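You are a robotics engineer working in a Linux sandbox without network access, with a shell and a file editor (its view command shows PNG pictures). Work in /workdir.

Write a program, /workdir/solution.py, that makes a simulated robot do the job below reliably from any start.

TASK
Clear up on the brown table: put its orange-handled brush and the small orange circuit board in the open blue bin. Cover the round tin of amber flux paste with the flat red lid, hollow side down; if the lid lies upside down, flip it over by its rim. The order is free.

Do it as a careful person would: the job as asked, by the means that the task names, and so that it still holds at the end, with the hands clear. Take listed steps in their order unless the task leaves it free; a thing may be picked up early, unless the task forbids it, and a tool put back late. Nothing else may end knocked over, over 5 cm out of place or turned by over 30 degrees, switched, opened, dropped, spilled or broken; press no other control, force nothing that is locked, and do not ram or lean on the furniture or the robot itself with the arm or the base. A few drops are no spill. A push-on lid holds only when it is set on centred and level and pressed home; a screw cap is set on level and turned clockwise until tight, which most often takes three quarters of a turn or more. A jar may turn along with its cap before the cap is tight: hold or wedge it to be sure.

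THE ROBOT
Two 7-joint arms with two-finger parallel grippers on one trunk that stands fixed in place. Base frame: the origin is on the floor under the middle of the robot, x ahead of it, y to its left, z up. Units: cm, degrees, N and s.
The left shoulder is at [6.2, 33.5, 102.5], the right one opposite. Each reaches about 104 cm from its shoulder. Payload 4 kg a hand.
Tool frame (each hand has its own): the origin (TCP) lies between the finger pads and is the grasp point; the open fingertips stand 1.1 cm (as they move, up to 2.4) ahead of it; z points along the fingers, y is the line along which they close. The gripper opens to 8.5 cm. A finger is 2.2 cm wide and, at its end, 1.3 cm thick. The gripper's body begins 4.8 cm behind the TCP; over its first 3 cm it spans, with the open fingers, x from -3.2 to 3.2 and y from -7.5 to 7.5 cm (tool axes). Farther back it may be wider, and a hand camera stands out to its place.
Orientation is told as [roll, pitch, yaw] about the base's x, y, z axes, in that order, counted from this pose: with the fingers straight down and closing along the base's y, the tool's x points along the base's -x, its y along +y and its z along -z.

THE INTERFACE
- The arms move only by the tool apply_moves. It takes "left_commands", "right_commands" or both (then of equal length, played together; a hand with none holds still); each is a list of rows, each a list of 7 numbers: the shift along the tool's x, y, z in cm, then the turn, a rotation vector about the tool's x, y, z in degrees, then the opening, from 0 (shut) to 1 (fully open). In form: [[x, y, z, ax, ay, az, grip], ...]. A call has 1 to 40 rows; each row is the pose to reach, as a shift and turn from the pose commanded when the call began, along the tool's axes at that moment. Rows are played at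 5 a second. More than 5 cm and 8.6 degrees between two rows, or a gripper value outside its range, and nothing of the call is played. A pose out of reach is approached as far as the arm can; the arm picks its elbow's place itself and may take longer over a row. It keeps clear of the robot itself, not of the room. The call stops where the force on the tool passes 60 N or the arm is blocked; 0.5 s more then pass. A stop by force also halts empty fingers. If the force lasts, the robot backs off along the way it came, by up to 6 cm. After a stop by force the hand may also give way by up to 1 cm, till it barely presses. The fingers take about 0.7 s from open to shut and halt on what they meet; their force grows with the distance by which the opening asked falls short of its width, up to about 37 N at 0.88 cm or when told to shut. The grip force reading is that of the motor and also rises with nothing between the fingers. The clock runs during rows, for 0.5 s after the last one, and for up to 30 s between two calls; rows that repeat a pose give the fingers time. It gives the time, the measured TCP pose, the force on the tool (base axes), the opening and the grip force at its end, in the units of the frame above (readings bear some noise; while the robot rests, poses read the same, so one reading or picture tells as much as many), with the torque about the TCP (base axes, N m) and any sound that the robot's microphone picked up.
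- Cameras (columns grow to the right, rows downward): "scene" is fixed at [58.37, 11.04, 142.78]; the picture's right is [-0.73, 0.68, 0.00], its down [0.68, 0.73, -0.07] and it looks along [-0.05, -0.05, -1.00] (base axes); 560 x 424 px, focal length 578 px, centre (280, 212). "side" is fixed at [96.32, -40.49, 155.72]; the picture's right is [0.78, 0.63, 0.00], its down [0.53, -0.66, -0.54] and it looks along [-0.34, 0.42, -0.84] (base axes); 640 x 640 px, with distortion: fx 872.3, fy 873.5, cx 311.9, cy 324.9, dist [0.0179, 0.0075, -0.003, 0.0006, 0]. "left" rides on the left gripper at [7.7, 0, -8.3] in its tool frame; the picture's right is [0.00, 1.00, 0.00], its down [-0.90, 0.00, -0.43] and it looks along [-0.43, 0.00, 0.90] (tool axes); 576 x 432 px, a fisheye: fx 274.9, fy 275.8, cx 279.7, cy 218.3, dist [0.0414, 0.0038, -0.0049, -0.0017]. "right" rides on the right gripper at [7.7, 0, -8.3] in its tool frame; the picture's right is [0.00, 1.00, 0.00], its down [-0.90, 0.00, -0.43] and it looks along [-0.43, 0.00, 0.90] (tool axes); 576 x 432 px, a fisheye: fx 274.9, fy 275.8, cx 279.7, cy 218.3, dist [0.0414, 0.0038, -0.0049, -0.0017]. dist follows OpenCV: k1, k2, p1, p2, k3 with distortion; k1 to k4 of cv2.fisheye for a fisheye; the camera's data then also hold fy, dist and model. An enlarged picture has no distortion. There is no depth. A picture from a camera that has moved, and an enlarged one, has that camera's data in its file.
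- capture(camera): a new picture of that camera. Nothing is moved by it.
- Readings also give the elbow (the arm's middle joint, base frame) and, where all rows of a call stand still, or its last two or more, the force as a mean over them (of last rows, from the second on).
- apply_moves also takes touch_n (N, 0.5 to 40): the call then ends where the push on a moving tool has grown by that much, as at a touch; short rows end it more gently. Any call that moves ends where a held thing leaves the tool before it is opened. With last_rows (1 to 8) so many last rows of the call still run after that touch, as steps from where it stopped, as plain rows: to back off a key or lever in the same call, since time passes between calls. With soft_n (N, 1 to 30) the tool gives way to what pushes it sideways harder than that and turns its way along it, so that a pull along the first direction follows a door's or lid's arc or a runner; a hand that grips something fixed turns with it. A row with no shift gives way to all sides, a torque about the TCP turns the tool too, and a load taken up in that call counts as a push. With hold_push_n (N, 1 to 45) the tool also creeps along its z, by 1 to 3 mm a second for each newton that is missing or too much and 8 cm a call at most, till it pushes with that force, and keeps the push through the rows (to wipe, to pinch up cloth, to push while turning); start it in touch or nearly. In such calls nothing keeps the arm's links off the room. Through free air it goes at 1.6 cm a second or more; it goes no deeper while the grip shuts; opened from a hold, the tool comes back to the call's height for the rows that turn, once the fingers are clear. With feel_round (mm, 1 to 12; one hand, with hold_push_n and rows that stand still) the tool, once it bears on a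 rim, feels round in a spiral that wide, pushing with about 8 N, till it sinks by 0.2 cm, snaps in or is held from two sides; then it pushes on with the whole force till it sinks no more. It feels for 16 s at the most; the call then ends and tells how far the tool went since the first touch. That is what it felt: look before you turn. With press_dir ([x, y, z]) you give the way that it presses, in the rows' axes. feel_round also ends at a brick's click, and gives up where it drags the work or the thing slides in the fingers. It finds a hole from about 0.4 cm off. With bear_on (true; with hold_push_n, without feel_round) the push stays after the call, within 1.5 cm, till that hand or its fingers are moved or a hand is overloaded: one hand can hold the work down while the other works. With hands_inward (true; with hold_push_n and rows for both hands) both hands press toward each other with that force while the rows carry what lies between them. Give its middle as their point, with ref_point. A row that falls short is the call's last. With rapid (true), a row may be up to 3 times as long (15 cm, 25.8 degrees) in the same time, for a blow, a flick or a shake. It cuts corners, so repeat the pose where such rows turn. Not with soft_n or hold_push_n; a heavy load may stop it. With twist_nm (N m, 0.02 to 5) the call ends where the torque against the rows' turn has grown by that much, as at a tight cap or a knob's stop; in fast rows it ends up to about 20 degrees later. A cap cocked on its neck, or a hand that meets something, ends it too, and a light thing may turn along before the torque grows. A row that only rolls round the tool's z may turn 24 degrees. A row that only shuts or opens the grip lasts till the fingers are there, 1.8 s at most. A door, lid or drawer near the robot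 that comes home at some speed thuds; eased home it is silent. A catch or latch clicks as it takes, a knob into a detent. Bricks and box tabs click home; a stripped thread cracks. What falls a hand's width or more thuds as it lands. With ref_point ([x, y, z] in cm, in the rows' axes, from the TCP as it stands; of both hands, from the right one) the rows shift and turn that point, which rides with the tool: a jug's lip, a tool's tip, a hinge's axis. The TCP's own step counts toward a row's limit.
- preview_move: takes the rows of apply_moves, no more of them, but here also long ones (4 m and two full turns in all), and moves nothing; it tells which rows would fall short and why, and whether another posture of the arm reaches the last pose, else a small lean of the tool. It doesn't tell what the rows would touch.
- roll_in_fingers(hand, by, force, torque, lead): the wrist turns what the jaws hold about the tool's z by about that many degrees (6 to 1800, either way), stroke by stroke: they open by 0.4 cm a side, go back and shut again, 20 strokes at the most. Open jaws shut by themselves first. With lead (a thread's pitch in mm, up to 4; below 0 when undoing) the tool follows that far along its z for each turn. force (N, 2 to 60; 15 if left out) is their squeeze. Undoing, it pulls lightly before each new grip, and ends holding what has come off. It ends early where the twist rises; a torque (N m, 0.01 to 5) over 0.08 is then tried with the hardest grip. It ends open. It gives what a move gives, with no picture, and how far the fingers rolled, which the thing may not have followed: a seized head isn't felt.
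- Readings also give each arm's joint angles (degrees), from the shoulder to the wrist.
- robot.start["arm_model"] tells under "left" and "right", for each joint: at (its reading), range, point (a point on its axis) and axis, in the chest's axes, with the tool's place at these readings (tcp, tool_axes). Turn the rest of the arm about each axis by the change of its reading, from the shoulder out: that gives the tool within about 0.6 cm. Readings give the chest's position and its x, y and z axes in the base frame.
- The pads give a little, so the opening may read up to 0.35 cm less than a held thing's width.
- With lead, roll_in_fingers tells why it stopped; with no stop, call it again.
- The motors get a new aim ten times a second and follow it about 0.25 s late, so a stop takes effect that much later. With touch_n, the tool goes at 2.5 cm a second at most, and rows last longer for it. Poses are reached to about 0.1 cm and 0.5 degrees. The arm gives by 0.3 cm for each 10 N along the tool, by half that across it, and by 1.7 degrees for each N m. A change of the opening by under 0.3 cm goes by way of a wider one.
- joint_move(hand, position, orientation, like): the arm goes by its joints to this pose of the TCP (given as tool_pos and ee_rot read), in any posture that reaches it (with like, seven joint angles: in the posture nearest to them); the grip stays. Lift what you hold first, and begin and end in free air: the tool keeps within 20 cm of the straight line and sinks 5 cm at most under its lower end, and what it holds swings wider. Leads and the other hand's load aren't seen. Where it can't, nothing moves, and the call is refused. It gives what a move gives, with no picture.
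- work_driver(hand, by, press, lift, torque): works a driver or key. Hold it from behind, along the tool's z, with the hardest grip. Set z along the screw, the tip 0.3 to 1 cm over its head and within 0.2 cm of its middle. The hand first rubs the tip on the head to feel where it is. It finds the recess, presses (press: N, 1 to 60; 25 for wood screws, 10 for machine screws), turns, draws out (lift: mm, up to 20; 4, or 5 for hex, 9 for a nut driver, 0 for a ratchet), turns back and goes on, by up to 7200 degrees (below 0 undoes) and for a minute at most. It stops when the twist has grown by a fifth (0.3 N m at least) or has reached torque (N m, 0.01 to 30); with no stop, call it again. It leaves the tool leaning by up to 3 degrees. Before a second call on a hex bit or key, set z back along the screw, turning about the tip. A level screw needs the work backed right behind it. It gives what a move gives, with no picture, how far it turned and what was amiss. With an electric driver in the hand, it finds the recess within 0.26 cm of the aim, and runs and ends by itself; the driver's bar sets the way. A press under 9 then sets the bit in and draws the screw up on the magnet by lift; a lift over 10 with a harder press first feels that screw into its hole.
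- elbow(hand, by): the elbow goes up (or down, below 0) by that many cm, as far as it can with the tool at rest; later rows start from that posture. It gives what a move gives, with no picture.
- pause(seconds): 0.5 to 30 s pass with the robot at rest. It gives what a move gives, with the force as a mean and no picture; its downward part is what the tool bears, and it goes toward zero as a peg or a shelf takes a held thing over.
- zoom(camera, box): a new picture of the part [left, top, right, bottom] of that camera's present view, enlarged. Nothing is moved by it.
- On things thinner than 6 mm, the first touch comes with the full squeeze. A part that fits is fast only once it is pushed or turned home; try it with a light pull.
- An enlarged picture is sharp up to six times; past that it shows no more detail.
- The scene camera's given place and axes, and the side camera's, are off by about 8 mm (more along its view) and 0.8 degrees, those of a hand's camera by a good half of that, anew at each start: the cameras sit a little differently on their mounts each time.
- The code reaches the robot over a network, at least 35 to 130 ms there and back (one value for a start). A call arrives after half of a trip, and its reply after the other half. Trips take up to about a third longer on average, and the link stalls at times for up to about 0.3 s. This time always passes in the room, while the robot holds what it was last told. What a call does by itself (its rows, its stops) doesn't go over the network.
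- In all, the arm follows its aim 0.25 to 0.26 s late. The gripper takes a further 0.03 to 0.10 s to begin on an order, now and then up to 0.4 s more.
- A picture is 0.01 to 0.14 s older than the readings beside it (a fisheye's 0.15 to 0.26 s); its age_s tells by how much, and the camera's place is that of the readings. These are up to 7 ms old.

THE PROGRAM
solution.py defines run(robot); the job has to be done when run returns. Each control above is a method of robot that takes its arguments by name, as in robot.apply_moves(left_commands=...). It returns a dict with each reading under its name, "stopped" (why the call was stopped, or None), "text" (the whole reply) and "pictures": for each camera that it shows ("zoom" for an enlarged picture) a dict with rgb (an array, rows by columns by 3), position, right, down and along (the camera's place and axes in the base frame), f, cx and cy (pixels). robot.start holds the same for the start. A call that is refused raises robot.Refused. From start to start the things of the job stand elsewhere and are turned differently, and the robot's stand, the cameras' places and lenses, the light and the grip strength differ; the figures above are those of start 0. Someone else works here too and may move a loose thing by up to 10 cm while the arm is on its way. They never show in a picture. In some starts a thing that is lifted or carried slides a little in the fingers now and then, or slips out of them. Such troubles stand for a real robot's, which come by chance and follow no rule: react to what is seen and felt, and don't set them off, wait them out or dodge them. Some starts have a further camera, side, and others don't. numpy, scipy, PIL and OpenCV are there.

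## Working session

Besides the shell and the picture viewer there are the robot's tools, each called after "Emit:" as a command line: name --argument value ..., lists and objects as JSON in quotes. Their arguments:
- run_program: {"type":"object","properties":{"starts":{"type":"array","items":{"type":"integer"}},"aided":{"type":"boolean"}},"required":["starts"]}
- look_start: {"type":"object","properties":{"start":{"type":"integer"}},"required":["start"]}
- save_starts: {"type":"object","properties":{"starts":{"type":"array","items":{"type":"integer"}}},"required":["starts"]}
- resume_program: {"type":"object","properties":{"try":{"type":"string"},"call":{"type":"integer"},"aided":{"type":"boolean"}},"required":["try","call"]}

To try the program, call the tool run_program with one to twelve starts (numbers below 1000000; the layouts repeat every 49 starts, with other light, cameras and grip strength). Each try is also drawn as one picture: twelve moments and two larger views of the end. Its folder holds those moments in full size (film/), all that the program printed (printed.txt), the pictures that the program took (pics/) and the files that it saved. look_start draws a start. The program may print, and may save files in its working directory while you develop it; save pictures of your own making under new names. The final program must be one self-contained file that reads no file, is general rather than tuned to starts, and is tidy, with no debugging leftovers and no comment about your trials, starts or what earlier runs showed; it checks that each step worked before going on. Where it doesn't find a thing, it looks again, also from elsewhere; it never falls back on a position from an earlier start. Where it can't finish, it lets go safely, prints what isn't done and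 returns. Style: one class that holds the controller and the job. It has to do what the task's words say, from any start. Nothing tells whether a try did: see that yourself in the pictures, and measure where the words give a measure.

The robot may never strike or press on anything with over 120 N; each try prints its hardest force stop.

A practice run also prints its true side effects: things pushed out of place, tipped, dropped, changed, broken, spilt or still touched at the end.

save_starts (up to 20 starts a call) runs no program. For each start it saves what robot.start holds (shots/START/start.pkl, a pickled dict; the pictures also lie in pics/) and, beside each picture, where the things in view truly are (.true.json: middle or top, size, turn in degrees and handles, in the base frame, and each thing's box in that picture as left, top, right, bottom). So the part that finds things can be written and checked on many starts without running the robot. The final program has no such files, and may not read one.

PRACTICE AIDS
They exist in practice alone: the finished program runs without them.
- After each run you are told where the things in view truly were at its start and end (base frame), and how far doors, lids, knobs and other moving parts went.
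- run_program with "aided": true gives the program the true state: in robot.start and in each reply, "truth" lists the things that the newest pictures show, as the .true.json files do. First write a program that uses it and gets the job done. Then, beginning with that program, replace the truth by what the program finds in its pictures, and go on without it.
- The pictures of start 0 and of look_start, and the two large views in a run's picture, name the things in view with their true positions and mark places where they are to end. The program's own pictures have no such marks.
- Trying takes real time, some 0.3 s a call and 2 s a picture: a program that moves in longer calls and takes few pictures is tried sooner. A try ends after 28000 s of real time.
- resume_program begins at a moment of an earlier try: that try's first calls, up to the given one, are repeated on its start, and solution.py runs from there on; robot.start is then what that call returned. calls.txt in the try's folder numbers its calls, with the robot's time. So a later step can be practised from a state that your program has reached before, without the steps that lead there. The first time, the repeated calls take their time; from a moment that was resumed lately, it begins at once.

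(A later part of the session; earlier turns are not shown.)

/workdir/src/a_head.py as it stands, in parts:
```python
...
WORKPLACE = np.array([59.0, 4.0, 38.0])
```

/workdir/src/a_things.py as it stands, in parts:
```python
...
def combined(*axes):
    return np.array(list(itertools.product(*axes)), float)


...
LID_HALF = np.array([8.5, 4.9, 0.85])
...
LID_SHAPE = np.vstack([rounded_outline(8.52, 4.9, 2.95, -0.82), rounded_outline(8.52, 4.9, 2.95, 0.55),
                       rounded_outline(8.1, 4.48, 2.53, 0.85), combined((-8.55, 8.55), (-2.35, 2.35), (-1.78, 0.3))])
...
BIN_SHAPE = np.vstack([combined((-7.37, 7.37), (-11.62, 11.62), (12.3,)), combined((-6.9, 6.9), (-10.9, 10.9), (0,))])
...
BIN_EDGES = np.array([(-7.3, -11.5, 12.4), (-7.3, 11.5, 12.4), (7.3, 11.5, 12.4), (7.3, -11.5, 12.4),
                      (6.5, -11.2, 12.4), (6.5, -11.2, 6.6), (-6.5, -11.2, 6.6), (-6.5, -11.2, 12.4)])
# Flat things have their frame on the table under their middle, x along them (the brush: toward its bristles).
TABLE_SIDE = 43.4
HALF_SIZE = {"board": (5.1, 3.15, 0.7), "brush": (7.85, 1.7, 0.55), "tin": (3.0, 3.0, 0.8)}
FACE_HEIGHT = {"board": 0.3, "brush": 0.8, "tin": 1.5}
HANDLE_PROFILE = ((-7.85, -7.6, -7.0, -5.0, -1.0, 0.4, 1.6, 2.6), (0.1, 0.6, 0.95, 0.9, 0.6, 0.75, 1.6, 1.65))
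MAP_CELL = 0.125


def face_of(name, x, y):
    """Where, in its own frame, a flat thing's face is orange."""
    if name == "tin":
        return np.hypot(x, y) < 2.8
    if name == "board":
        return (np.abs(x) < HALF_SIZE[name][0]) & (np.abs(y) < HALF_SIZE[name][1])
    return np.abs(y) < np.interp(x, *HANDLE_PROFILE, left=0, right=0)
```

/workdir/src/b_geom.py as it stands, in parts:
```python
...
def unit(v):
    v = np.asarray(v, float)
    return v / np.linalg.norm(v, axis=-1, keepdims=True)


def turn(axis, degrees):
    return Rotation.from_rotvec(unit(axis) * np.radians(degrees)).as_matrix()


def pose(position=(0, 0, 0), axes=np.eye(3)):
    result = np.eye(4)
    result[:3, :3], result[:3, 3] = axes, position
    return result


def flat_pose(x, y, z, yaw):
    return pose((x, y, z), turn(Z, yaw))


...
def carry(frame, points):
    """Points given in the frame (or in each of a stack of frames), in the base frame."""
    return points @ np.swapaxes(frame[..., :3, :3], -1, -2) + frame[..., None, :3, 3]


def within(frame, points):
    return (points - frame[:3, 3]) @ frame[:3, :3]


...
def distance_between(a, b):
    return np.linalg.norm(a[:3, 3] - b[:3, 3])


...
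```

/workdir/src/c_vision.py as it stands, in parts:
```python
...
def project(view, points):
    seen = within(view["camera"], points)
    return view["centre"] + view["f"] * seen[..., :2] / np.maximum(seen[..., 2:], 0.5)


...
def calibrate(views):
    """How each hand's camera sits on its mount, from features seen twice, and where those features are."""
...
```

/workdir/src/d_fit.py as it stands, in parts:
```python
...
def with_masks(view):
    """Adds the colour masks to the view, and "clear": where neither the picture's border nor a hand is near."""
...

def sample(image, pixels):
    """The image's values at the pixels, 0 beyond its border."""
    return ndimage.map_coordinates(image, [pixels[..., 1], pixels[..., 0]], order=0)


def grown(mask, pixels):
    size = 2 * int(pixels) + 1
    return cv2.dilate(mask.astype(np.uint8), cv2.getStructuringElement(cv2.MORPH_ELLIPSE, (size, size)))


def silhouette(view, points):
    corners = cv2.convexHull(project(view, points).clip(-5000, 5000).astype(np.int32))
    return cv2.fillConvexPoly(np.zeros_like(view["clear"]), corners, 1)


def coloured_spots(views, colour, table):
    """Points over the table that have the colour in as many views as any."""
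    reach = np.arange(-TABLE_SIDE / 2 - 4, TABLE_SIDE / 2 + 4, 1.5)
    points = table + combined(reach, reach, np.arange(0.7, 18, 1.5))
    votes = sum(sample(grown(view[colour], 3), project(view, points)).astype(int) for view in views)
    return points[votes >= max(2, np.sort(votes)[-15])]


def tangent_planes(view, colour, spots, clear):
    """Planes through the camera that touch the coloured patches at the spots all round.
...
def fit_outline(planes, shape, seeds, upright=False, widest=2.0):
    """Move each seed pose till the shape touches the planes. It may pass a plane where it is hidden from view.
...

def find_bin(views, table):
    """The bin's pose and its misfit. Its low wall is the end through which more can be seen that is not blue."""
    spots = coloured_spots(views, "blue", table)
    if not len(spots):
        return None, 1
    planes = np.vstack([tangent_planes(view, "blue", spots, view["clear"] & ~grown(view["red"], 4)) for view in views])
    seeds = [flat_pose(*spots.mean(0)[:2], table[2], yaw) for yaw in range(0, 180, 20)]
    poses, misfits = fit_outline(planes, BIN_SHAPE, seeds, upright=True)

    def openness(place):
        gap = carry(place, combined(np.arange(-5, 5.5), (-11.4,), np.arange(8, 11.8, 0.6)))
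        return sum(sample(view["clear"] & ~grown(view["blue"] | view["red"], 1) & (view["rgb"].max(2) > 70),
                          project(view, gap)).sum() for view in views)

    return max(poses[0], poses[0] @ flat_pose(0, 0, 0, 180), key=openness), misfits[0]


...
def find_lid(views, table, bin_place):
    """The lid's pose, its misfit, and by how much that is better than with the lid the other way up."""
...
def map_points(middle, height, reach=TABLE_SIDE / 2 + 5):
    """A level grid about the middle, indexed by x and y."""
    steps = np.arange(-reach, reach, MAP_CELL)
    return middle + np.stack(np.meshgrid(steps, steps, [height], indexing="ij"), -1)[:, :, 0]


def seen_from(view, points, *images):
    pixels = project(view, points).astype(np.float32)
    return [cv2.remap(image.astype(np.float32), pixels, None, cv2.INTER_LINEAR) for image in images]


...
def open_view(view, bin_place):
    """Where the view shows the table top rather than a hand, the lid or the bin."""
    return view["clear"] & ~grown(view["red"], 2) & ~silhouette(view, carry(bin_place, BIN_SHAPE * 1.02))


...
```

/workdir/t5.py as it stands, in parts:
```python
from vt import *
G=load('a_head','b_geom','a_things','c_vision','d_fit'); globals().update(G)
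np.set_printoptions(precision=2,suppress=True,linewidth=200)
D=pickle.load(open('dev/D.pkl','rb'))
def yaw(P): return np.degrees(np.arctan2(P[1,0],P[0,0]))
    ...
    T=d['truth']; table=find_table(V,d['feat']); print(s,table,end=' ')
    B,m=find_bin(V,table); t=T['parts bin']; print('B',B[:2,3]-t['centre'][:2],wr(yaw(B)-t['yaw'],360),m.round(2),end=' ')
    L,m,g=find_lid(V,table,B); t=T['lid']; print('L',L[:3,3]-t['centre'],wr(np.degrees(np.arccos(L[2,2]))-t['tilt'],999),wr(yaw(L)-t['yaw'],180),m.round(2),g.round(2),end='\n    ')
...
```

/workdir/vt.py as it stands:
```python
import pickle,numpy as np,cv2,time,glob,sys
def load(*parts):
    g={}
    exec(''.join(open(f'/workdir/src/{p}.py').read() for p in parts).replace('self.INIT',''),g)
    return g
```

View /workdir/v1.png

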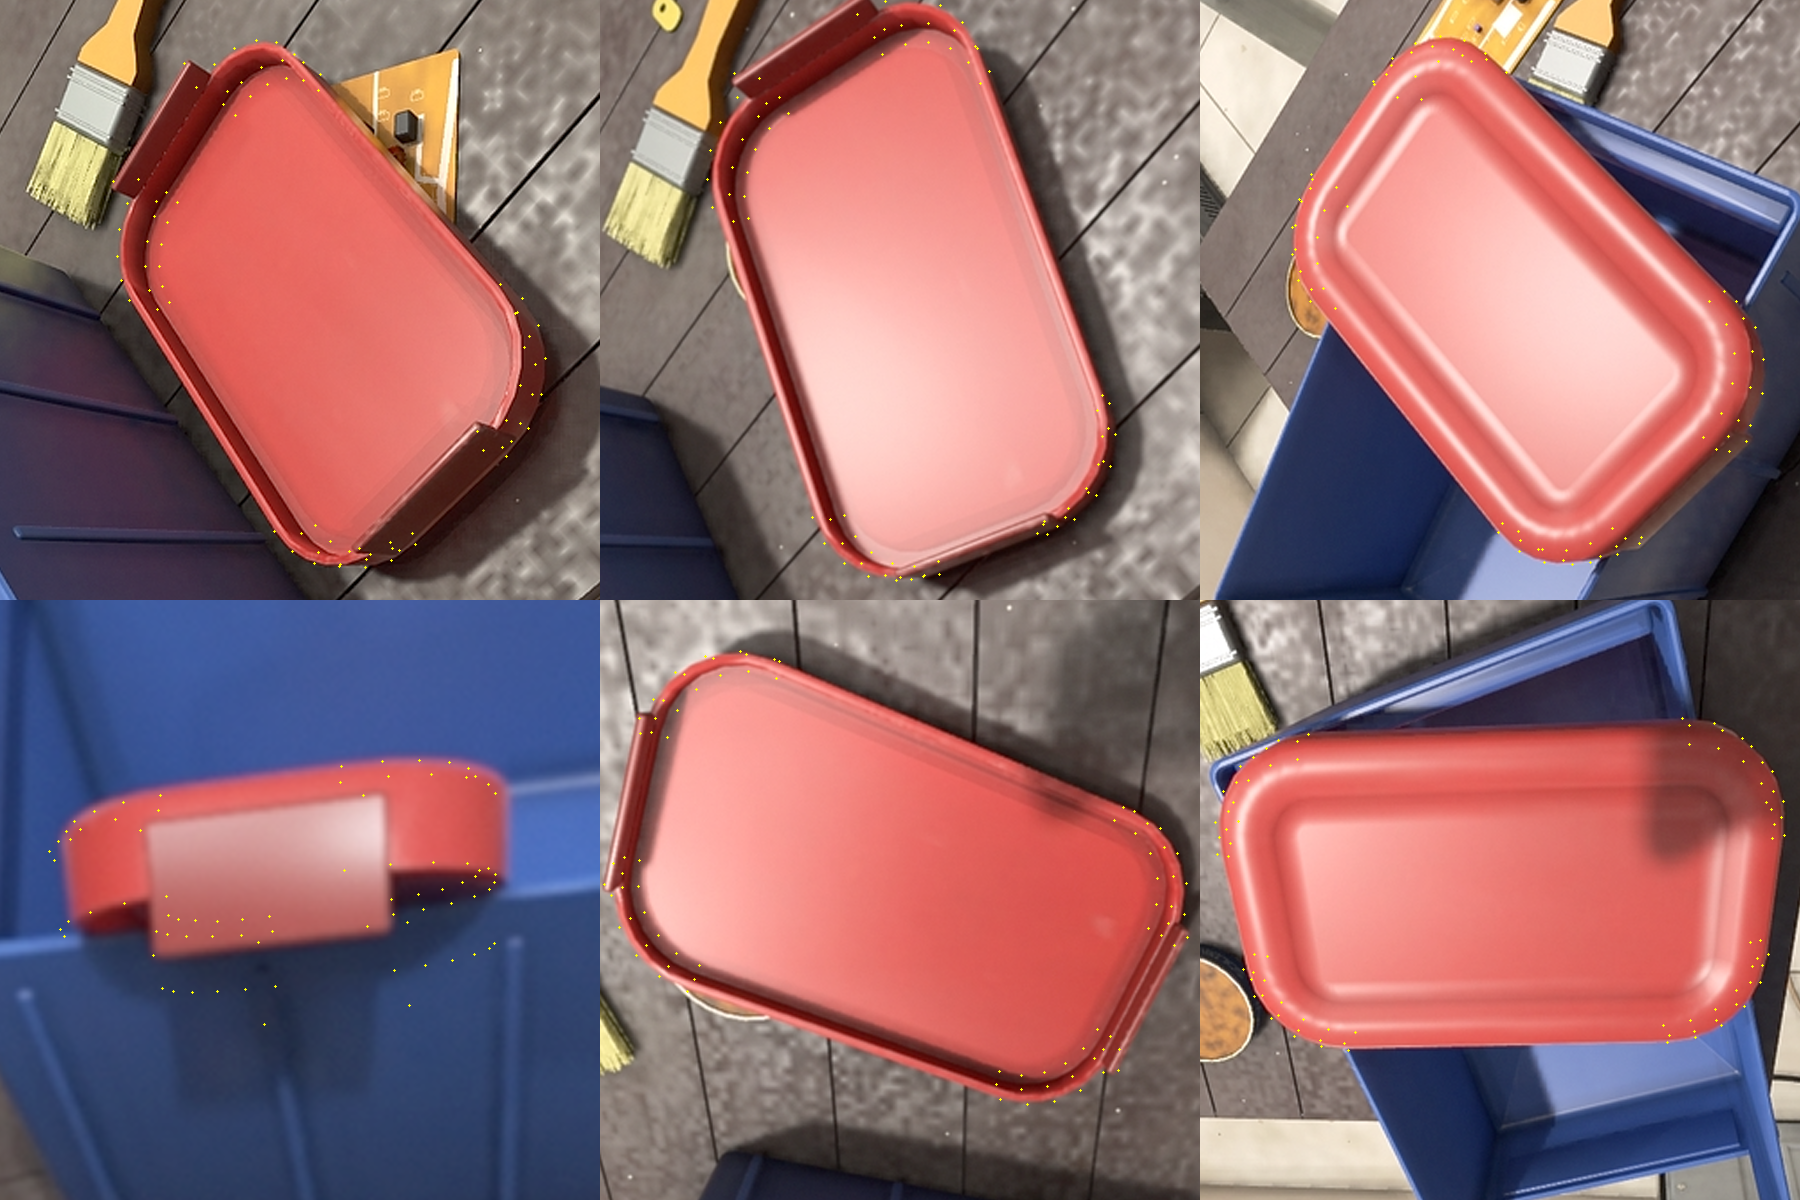

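```bash
cd /workdir; cat > t6.py <<'E'
from vt import *
G=load('a_head','b_geom','a_things','c_vision','d_fit'); globals().update(G)
np.set_printoptions(precision=1,suppress=True,linewidth=200)
D=pickle.load(open('dev/D.pkl','rb')); ims=[]
for s,d in D.items():
    V=[with_masks(v) for v in d['views']]
    if s>10: V=V[2:]
    if 'feat' not in d: d['feat']=calibrate(d['views'])[1]
    T=d['truth']; table=np.array([59,4,38.]); t=T['parts bin']; B=flat_pose(*t['centre'][:2],38,t['yaw'])
    L,m,g=find_lid(V,table,B); o=[]
    for v in V:
        eye=within(L,v['camera'][:3,3]); face=np.sign(eye[2]); cos=abs(unit(eye)[2])
        if cos<0.6: continue
        e=[]
        for n,half in ((X,2.2),(-X,2.2),(Y,5),(-Y,5)):
            ins=np.arange(1.1,2.7,0.1); al=np.linspace(-half,half,15)
            P=n*(abs(n)@LID_HALF-ins)[:,None,None]+np.cross(Z,n)*al[:,None]+Z*0.6*face
            px=project(v,carry(L,P.reshape(-1,3))).reshape(len(ins),-1,2)
            gr=ndimage.map_coordinates(v['rgb'][...,:2].sum(2,dtype=float),[px[...,1],px[...,0]],order=1); ok=sample(v['red']&v['clear'],px).all(0)
            if ok.sum()<6: continue
            prof=np.median(np.log(gr[:,ok]+10),1); e.append(100*np.std(prof-np.polyval(np.polyfit(ins,prof,1),ins)))
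        if len(e)>=2: o.append(np.sort(e))
    print(s,T['lid']['tilt'],*o)
    pts=map_points(table,0,34)[::2,::2]; num=0;den=0
    for v in V:
        rgb=cv2.medianBlur(v['rgb'],7).astype(np.float32)
        g_,free=seen_from(v,pts,rgb,open_view(v,B)); num=num+g_*free[...,None]; den=den+free[...,None]
    st=np.array([np.where(f>0.99,c.mean(2),np.nan) for v in V for c,f in [seen_from(v,pts,cv2.medianBlur(v['rgb'],7),open_view(v,B))]])
    ims.append(np.vstack([(num/np.maximum(den,1e-3))[...,::-1],np.nan_to_num(np.fmax.reduce(st))[...,None].repeat(3,2)]).astype(np.uint8))
pickle.dump(D,open('dev/D.pkl','wb'))
cv2.imwrite('v1.png',np.vstack([np.hstack(ims[:6]),np.hstack(ims[5:11])]))
E
python3 t6.py
```

```text
63 180 [0.4 0.7 3.5 7.4] [ 0.6  0.8  2.2 12.3] [ 2.4  6.1 11.7] [0.5 0.6 1.6 7.1] [ 1.4 10.9]
64 175 [ 0.9  0.9 11.6 11.9] [ 1.1  1.2  1.5 15.9] [0.7 0.8 1.4 8.2] [0.7 1.2 1.6 2.1] [ 0.5  0.7  0.8 12.1] [0.5 2.2 2.4 2.9]
73 136 [ 0.7  2.4 14.9] [0.8 1.1 1.7 2. ] [0.7 1.  5.5] [0.9 1.  3.8]
74 173 [ 1.2  5.5  9.7 22.3] [0.5 1.3 1.4 7.4] [0.7 1.  4.3 7.2] [ 1.3  2.   3.3 10.3] [0.7 1.  1.5 4.3]
83 11 [3.  3.1 4.3] [1.1 1.7 2.8 3.2] [2.7 3.4 4.4 5. ] [3.2 3.8 4.2 5.3] [4.9 6.4] [2.5 3.  4.2]
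87 51 [ 1.8  1.8  4.4 17.6] [ 1.5  2.9  4.  17.8] [ 1.7  2.5  4.1 18.7]
0 180 [0.6 0.8 0.9 2. ] [0.4 0.8 1.  1.4] [1.2 1.7] [0.8 1.2 1.9 2.1] [0.3 0.6 2.3 2.4] [ 1. 16.]
3 55 [ 1.1  2.8  3.6 23.2] [ 2.3  3.3  4.5 23.4] [ 1.5  3.6  5.8 22.4]
4 173 [0.2 0.6 0.6 0.8] [0.5 0.8 0.8 1.3] [ 0.5  0.8  1.3 10.5] [0.9 1.4 2.4 7.2] [0.3 1.2 2.2 2.9] [ 0.7  1.7  2.  22.8]
6 4 [2.  3.  3.  6.2] [3.5 6.9 7.3 8. ] [0.8 2.8 3.1 3.6] [6.  7.3 8.3] [ 4.4  4.9  5.1 10.2] [7.4 7.7 8.7]
7 171 [0.5 2.  4.6] [0.9 1.3 1.9 6.4] [0.5 0.6 1.3 8.7] [0.5 0.6 1.  4.7] [ 0.4  0.5  1.1 12.5] [0.7 2.1 2.6 6.9] [0.2 0.4 3.  3.2] [ 0.4  0.7  6.1 20.4]
```

View /workdir/v1.png

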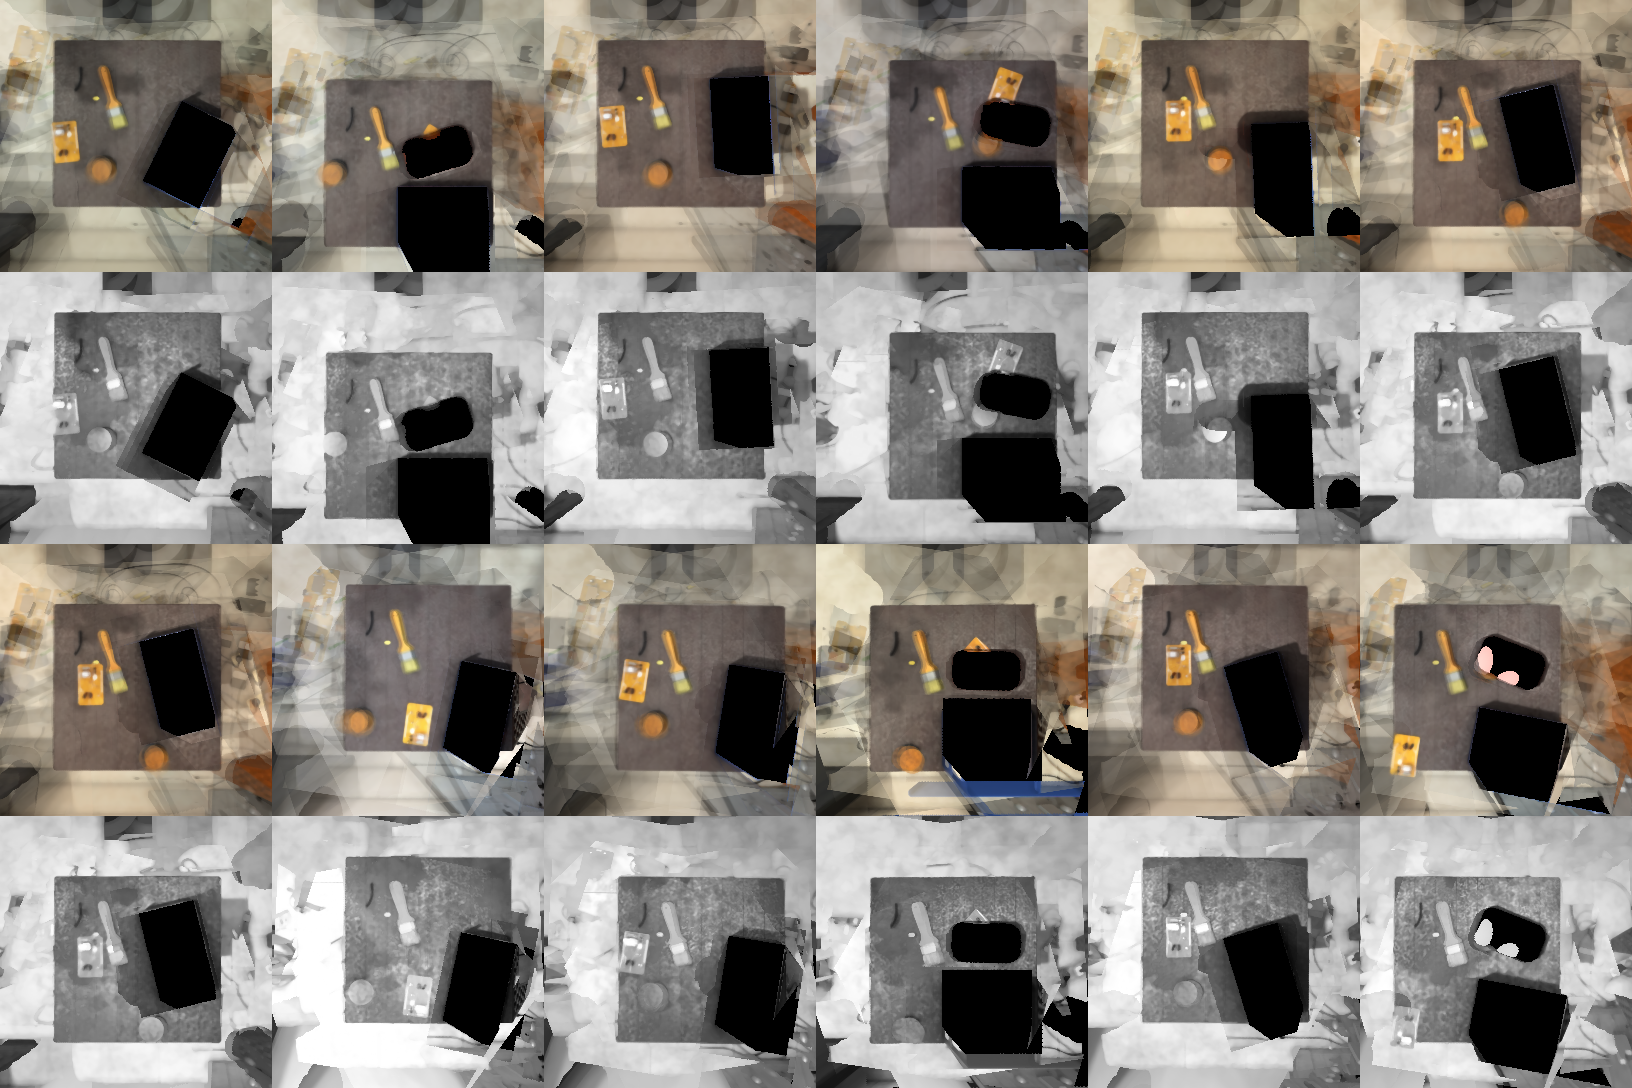

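```bash
cd /workdir; python3 - <<'E'
s=open('/workdir/src/d_fit.py').read()
a=s.index('def find_bin')
s=s[:a]+'''def bin_planes(views, spots):
    return np.vstack([tangent_planes(view, "blue", spots, view["clear"] & ~grown(view["red"], 4)) for view in views])


def find_bin(views, table):
    """The bin's pose, or None. Its low wall is at the end through which more is seen that is not blue."""
    spots = coloured_spots(views, "blue", table)
    if not len(spots):
        return None
    seeds = [flat_pose(*spots.mean(0)[:2], table[2], yaw) for yaw in range(0, 180, 20)]
    poses, misfits = fit_outline(bin_planes(views, spots), BIN_SHAPE, seeds, upright=True)

    def openness(place):
        gap = carry(place, combined(np.arange(-5, 5.5), (-11.4,), np.arange(8, 11.8, 0.6)))
        return sum(sample(view["clear"] & ~grown(view["blue"] | view["red"], 1) & (view["rgb"].max(2) > 70),
                          project(view, gap)).sum() for view in views)

    return max(poses[0], poses[0] @ flat_pose(0, 0, 0, 180), key=openness) if misfits[0] < 0.8 else None


def lid_planes(views, spots, bin_place):
    planes = []
    for view in views:
        edges = project(view, carry(bin_place, BIN_EDGES)).clip(-5000, 5000).astype(np.int32)
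        thickness = int(0.8 * view["f"] / distance_between(view["camera"], bin_place)) + 2
        clear = cv2.polylines(view["clear"].copy(), [edges], True, 0, thickness)
        planes.append(tangent_planes(view, "red", spots, clear))
    return np.vstack(planes)


def ring_vote(views, lid):
    """From -1 to 1: whether the shading of the raised ring shows on the face that this pose makes the top."""
    votes, insets = [], np.arange(1.2, 2.7, 0.1)
    for view in views:
        facing = unit(within(lid, view["camera"][:3, 3]))[2]
        shading, usable, ripples = np.log(view["rgb"][..., :2].sum(2) + 10.0), view["red"] & view["clear"], []
        for normal, half in ((X, 2.2), (-X, 2.2), (Y, 5), (-Y, 5)):
            strip = (normal * (np.abs(normal) @ LID_HALF - insets)[:, None, None] + 0.6 * np.sign(facing) * Z
                     + np.cross(Z, normal) * np.linspace(-half, half, 15)[:, None])
            pixels = project(view, carry(lid, strip))
            whole = sample(usable, pixels).all(0)
            if whole.sum() > 5:
                profile = np.median(sample(shading, pixels, order=1)[:, whole], axis=1)
                ripples.append(np.std(profile - np.polyval(np.polyfit(insets, profile, 1), insets)))
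        if abs(facing) > 0.6 and len(ripples) > 2:
            votes.append(np.sign(facing) * np.clip(np.log(np.sort(ripples)[:2].mean() / 0.015 + 1e-6) * 2, -1, 1))
    return sum(votes) / max(len(votes), 2)


def refit_lid(planes, guess):
    """The lid's pose near the guess, and its misfit."""
    nudges = [pose(shift * Z, turn(X, roll)) for shift in (-0.7, 0, 0.7) for roll in (-8, 0, 8)]
    poses, misfits = fit_outline(planes, LID_SHAPE, guess @ np.array(nudges), widest=0.5)
    return poses[0], misfits[0]


def find_lid(views, table, bin_place):
    """The pose of the lid at rest, or None."""
    spots = coloured_spots(views, "red", table)
    if not len(spots):
        return None
    planes = lid_planes(views, spots, bin_place)
    seeds = [pose(spots.mean(0), Rotation.from_euler("xyz", angles, degrees=True).as_matrix())
             for angles in combined(range(0, 360, 60), (-50, 0, 50), range(0, 180, 45))]
    rough = fit_outline(planes, LID_SHAPE, seeds)[0][0]
    either_way_up = [refit_lid(planes, guess) for guess in (rough, rough @ pose(-0.5 * Z, turn(X, 180)))]
    lid, misfit = min(either_way_up, key=lambda fit: fit[1] - 0.12 * ring_vote(views, fit[0]))
    return lid if misfit < 0.7 and carry(lid, LID_SHAPE)[:, 2].min() > table[2] - 0.8 else None


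# ---------------------------------------------------------------- maps of the table top

def map_points(middle, reach, cell):
    """A level grid about the middle, indexed by x and y."""
    steps = cell * np.arange(-round(reach / cell), round(reach / cell) + 1)
    return middle + np.stack(np.meshgrid(steps, steps, [0], indexing="ij"), -1)[:, :, 0]


def seen_from(view, points, *images):
    pixels = project(view, points).astype(np.float32)
    return [cv2.remap(image.astype(np.float32), pixels, None, cv2.INTER_LINEAR) for image in images]


def best_match(evidence, template, points):
    match = cv2.filter2D(evidence.astype(np.float32), -1, template.astype(np.float32), borderType=cv2.BORDER_CONSTANT)
    return match.max(), points[np.unravel_index(match.argmax(), match.shape)]


def find_table(views, features):
    """The middle of the table top: the level that bears most features, and on it a dark square amid pale floor."""
    heights = features[np.all(np.abs(features - WORKPLACE) < (30, 30, 20), axis=1), 2]
    if len(heights) < 40:
        return None
    level = max(heights, key=lambda z: (np.abs(heights - z) < 0.3).sum())
    points = map_points([*WORKPLACE[:2], np.median(heights[np.abs(heights - level) < 0.5])], 45, 0.25)
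    grey, seen = np.sum([seen_from(view, points, view["rgb"].min(2) * free, free) for view in views
                         for free in [view["clear"] & ~view["blue"] & ~view["red"]]], axis=0)
    grey = grey / np.maximum(seen, 0.01)
    beyond = np.abs(map_points(np.zeros(3), TABLE_HALF + 2, 0.25)).max(2) - TABLE_HALF
    return best_match((grey - np.median(grey[seen > 0])) * (seen > 0), np.sign(beyond) * (beyond > -2), points)[1]


def off_table(table, points):
    return np.abs(points - table)[..., :2].max(-1) - TABLE_HALF


def open_view(view, bin_place):
    """Where the view shows the table top rather than a hand, the lid or the bin."""
    return view["clear"] & ~grown(view["red"], 2) & ~silhouette(view, carry(bin_place, BIN_SHAPE * 1.02))


def orange_evidence(views, frees, points):
    """At each point: 1 where the views show orange, -1 where they don't, 0 where it is hidden."""
    orange, seen = np.sum([seen_from(view, points, view["orange"] & free, free) for view, free in zip(views, frees)], 0)
    return np.minimum(2.6 * orange - seen, seen) / np.maximum(seen, 1)


def find_flat(name, views, table, bin_place, taken):
    """The best pose for a flat thing on the table, apart from the things taken, and its match (up to 1)."""
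    frees = [open_view(view, bin_place) for view in views]
    middle, yaw = table + FACE_HEIGHT[name] * Z, 0
    span = {"tin": 1, "board": 180, "brush": 360}[name]
    for reach, cell, turns in ((TABLE_HALF + 5, 0.3, range(0, span, 8)), (10, 0.1, sorted(range(-5, 6), key=abs)[:span])):
        points = map_points(middle, reach, cell)
        evidence = orange_evidence(views, frees, points)
        evidence = np.where(off_table(table, points) > 0, np.minimum(evidence, 0), evidence)
        for other, place in taken.items():
            evidence[grown(face_of(other, within(place, points)), 0.4 / cell) > 0] = -0.3
        matches = []
        for change in turns:
            face = face_of(name, map_points(np.zeros(3), 9, cell) @ turn(Z, yaw + change))
            rim = grown(face, 0.95 / cell) > grown(face, 0.15 / cell)
            matches.append((*best_match(evidence, (face / face.sum() - rim / rim.sum()) / 2, points), yaw + change))
        score, middle, yaw = max(matches, key=lambda match: match[0])
    return flat_pose(*middle[:2], table[2], yaw), score


def find_clutter(views, table, bin_place, things):
    """Points on the table, apart from the things, where something is yellow or far darker or paler than around."""
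    points = map_points(table + 0.3 * Z, TABLE_HALF - 0.6, 0.125)
    odd, seen = np.zeros((2, *points.shape[:2]))
    for view in views:
        rgb, free = seen_from(view, points, view["rgb"], open_view(view, bin_place))
        grey = cv2.GaussianBlur(rgb.mean(2), (0, 0), 1)
        contrast = (grey + 6) / (cv2.medianBlur(grey.astype(np.uint8), 21) + 6.0)
        yellow = rgb[..., 1] - rgb[..., 2] > 0.25 * rgb[..., 1] + 10
        odd += (free > 0.99) * (yellow | (contrast < 0.72) | (contrast > 1.45))
        seen += free > 0.99
    lying = cv2.erode(((odd > 0.55 * seen) & (seen > 1)).astype(np.uint8), np.ones((3, 3)))
    points = points[::3, ::3][grown(lying, 2)[::3, ::3] > 0]
    for name, place in things.items():
        points = points[np.any(np.abs(within(place, points))[:, :2] > np.add(HALF_SIZE[name][:2], 0.8), axis=1)]
    return points


'''
s=s.replace('''def sample(image, pixels):''','''def sample(image, pixels, order=0):''').replace("pixels[..., 0]], order=0)","pixels[..., 0]], order=order)")
s=s.replace("np.arange(-TABLE_SIDE / 2 - 4, TABLE_SIDE / 2 + 4, 1.5)","np.arange(-TABLE_HALF - 4, TABLE_HALF + 4, 1.5)")
open('/workdir/src/d_fit.py','w').write(s)
t=open('/workdir/src/a_things.py').read()
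t=t.replace("TABLE_SIDE = 43.4","TABLE_HALF = 20.85").replace("MAP_CELL = 0.125\n","").replace('''def face_of(name, x, y):
    """Where, in its own frame, a flat thing's face is orange."""
''','''def face_of(name, points):
    """Which points in its own frame lie on the orange face of a flat thing."""
    x, y = points[..., 0], points[..., 1]
''')
open('/workdir/src/a_things.py','w').write(t)
E
cat > t5.py <<'E'
from vt import *
G=load('a_head','b_geom','a_things','c_vision','d_fit'); globals().update(G)
np.set_printoptions(precision=2,suppress=True,linewidth=200)
D=pickle.load(open('dev/D.pkl','rb'))
def yaw(P): return np.degrees(np.arctan2(P[1,0],P[0,0]))
def wr(a,m): return round((a+m/2)%m-m/2,1)
ims=[]
for s,d in D.items():
    t0=time.time(); V=[with_masks(v) for v in d['views']]
    if s>10: V=V[2:]
    T=d['truth']; table=find_table(V,d['feat']); print(s,table,end=' ')
    B=find_bin(V,table); t=T['parts bin']; print('B',B[:2,3]-t['centre'][:2],wr(yaw(B)-t['yaw'],360),end=' ')
    L=find_lid(V,table,B); t=T['lid']; print('L',L[:3,3]-t['centre'],wr(np.degrees(np.arccos(L[2,2]))-t['tilt'],999),wr(yaw(L)-t['yaw'],180),round(ring_vote(V,L),2),end='\n    ')
    taken={}
    for n,k,o,mod in (('board','audio board',90,180),('brush','flat brush',0,360),('tin','tin of flux paste',0,1)):
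        P,sc=find_flat(n,V,table,B,taken); t=T.get(k)
        print(n,t and (P[:2,3]-t['centre'][:2]),t and wr(yaw(P)-t['yaw']-o,mod),round(float(sc),2),end=' ')
        if sc>0.5: taken[n]=P
    print(round(time.time()-t0,1))
    pts=map_points(table+.3*Z,22,.125); im=np.median([seen_from(v,pts,v['rgb'])[0] for v in V],0)[...,::-1].astype(np.uint8).copy()
    for p in (find_clutter(V,table,B,taken)-pts[0,0])/.125: cv2.circle(im,(int(p[1]),int(p[0])),1,(0,255,0),-1)
    ims.append(im)
cv2.imwrite('v1.png',np.vstack([np.hstack(ims[i:i+4]) for i in (0,4)]))
E
python3 t5.py
```

```text
63 [55.75  4.25 37.87] B [0.03 0.05] 0.6 L [ 0.04  0.05 -0.1 ] -2.2 0.6 0.74
    board [-0.05  0.35] 0.0 0.72 brush [0.05 0.15] 1.0 0.81 tin [0.05 0.05] 0.0 0.88 3.0
64 [65.75  4.25 37.84] B [ 0.19 -0.07] 0.3 L [ 0.02 -0.08 -0.12] 1.3 -0.3 0.97
    board [  6.75 -24.45] -38.0 0.4 brush [ 0.05 -0.05] 1.0 0.8 tin [ 0.15 -0.15] 0.0 0.87 2.3
73 [55.75  4.   37.92] B [-0.03  0.04] 0.1 L [-0.01  0.1  -0.17] -0.3 0.3 0.82
    board [-0.05  0.3 ] 0.0 0.74 brush [0.05 0.  ] 1.0 0.8 tin [0.15 0.  ] 0.0 0.85 2.2
74 [60.75  8.75 37.99] B [0.18 0.07] -0.2 L [ 0.03  0.05 -0.07] 1.8 0.8 0.61
    board [-0.15 -0.15] 0.0 0.57 brush [0.15 0.05] -1.0 0.8 tin [ 0.45 -0.05] 0.0 0.59 2.6
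83 [55.75  4.   38.  ] B [-0.04  0.13] 0.1 L [-0.1  -0.02  0.01] 0.6 0.9 0.75
    board [-0.05  0.2 ] 0.0 0.71 brush [0.05 0.1 ] 1.0 0.76 tin [-0.15  0.2 ] 0.0 0.69 2.3
87 [60.75  4.   37.97] B [-0.08  0.03] -0.5 L [-0.02  0.08 -0.15] 0.2 -0.9 0.44
    board [-0.05  0.2 ] 0.0 0.72 brush [0.05 0.  ] 1.0 0.79 tin [-0.05  0.1 ] 0.0 0.81 2.5
0 [56.    8.75 37.97] B [ 0.1  -0.13] 0.5 L [ 0.09 -0.06 -0.16] -1.2 -0.6 1.0
    board [-0.2  -0.35] 1.0 0.61 brush [ 0.   -0.05] 1.0 0.8 tin [ 0.1  -0.15] 0.0 0.88 2.2
3 [60.75  9.   37.95] B [ 0.15 -0.02] -0.4 L [ 0.    0.01 -0.14] 0.5 1.3 0.78
    board [0.05 0.4 ] 0.0 0.71 brush [0.05 0.1 ] 1.0 0.74 tin [ 0.05 -0.1 ] 0.0 0.86 2.2
4 [61.    4.25 37.92] B [3.   0.01] -0.0 L [-0.05  0.11 -0.15] 1.1 0.7 0.89
    board [ 24.6  -18.85] 20.0 0.53 brush [0.1  0.05] 3.0 0.7 tin [-26.8   16.85] 0.0 0.31 1.9
6 [56.    4.25 37.8 ] B [0.07 0.03] -0.5 L [ 0.06 -0.04 -0.06] -0.2 0.2 0.75
    board [0.1  0.15] 2.0 0.69 brush [0.1  0.05] 1.0 0.73 tin [ 0.1  -0.05] 0.0 0.86 2.3
7 [60.75 -0.5  37.91] B [ 0.24 -0.07] -1.1 L [-0.    0.1  -0.03] 0.1 -0.0 0.85
    board [-0.35  0.  ] 0.0 0.67 brush [0.05 0.  ] 1.0 0.71 tin [ -6.75 -10.2 ] 0.0 0.25 2.3
```

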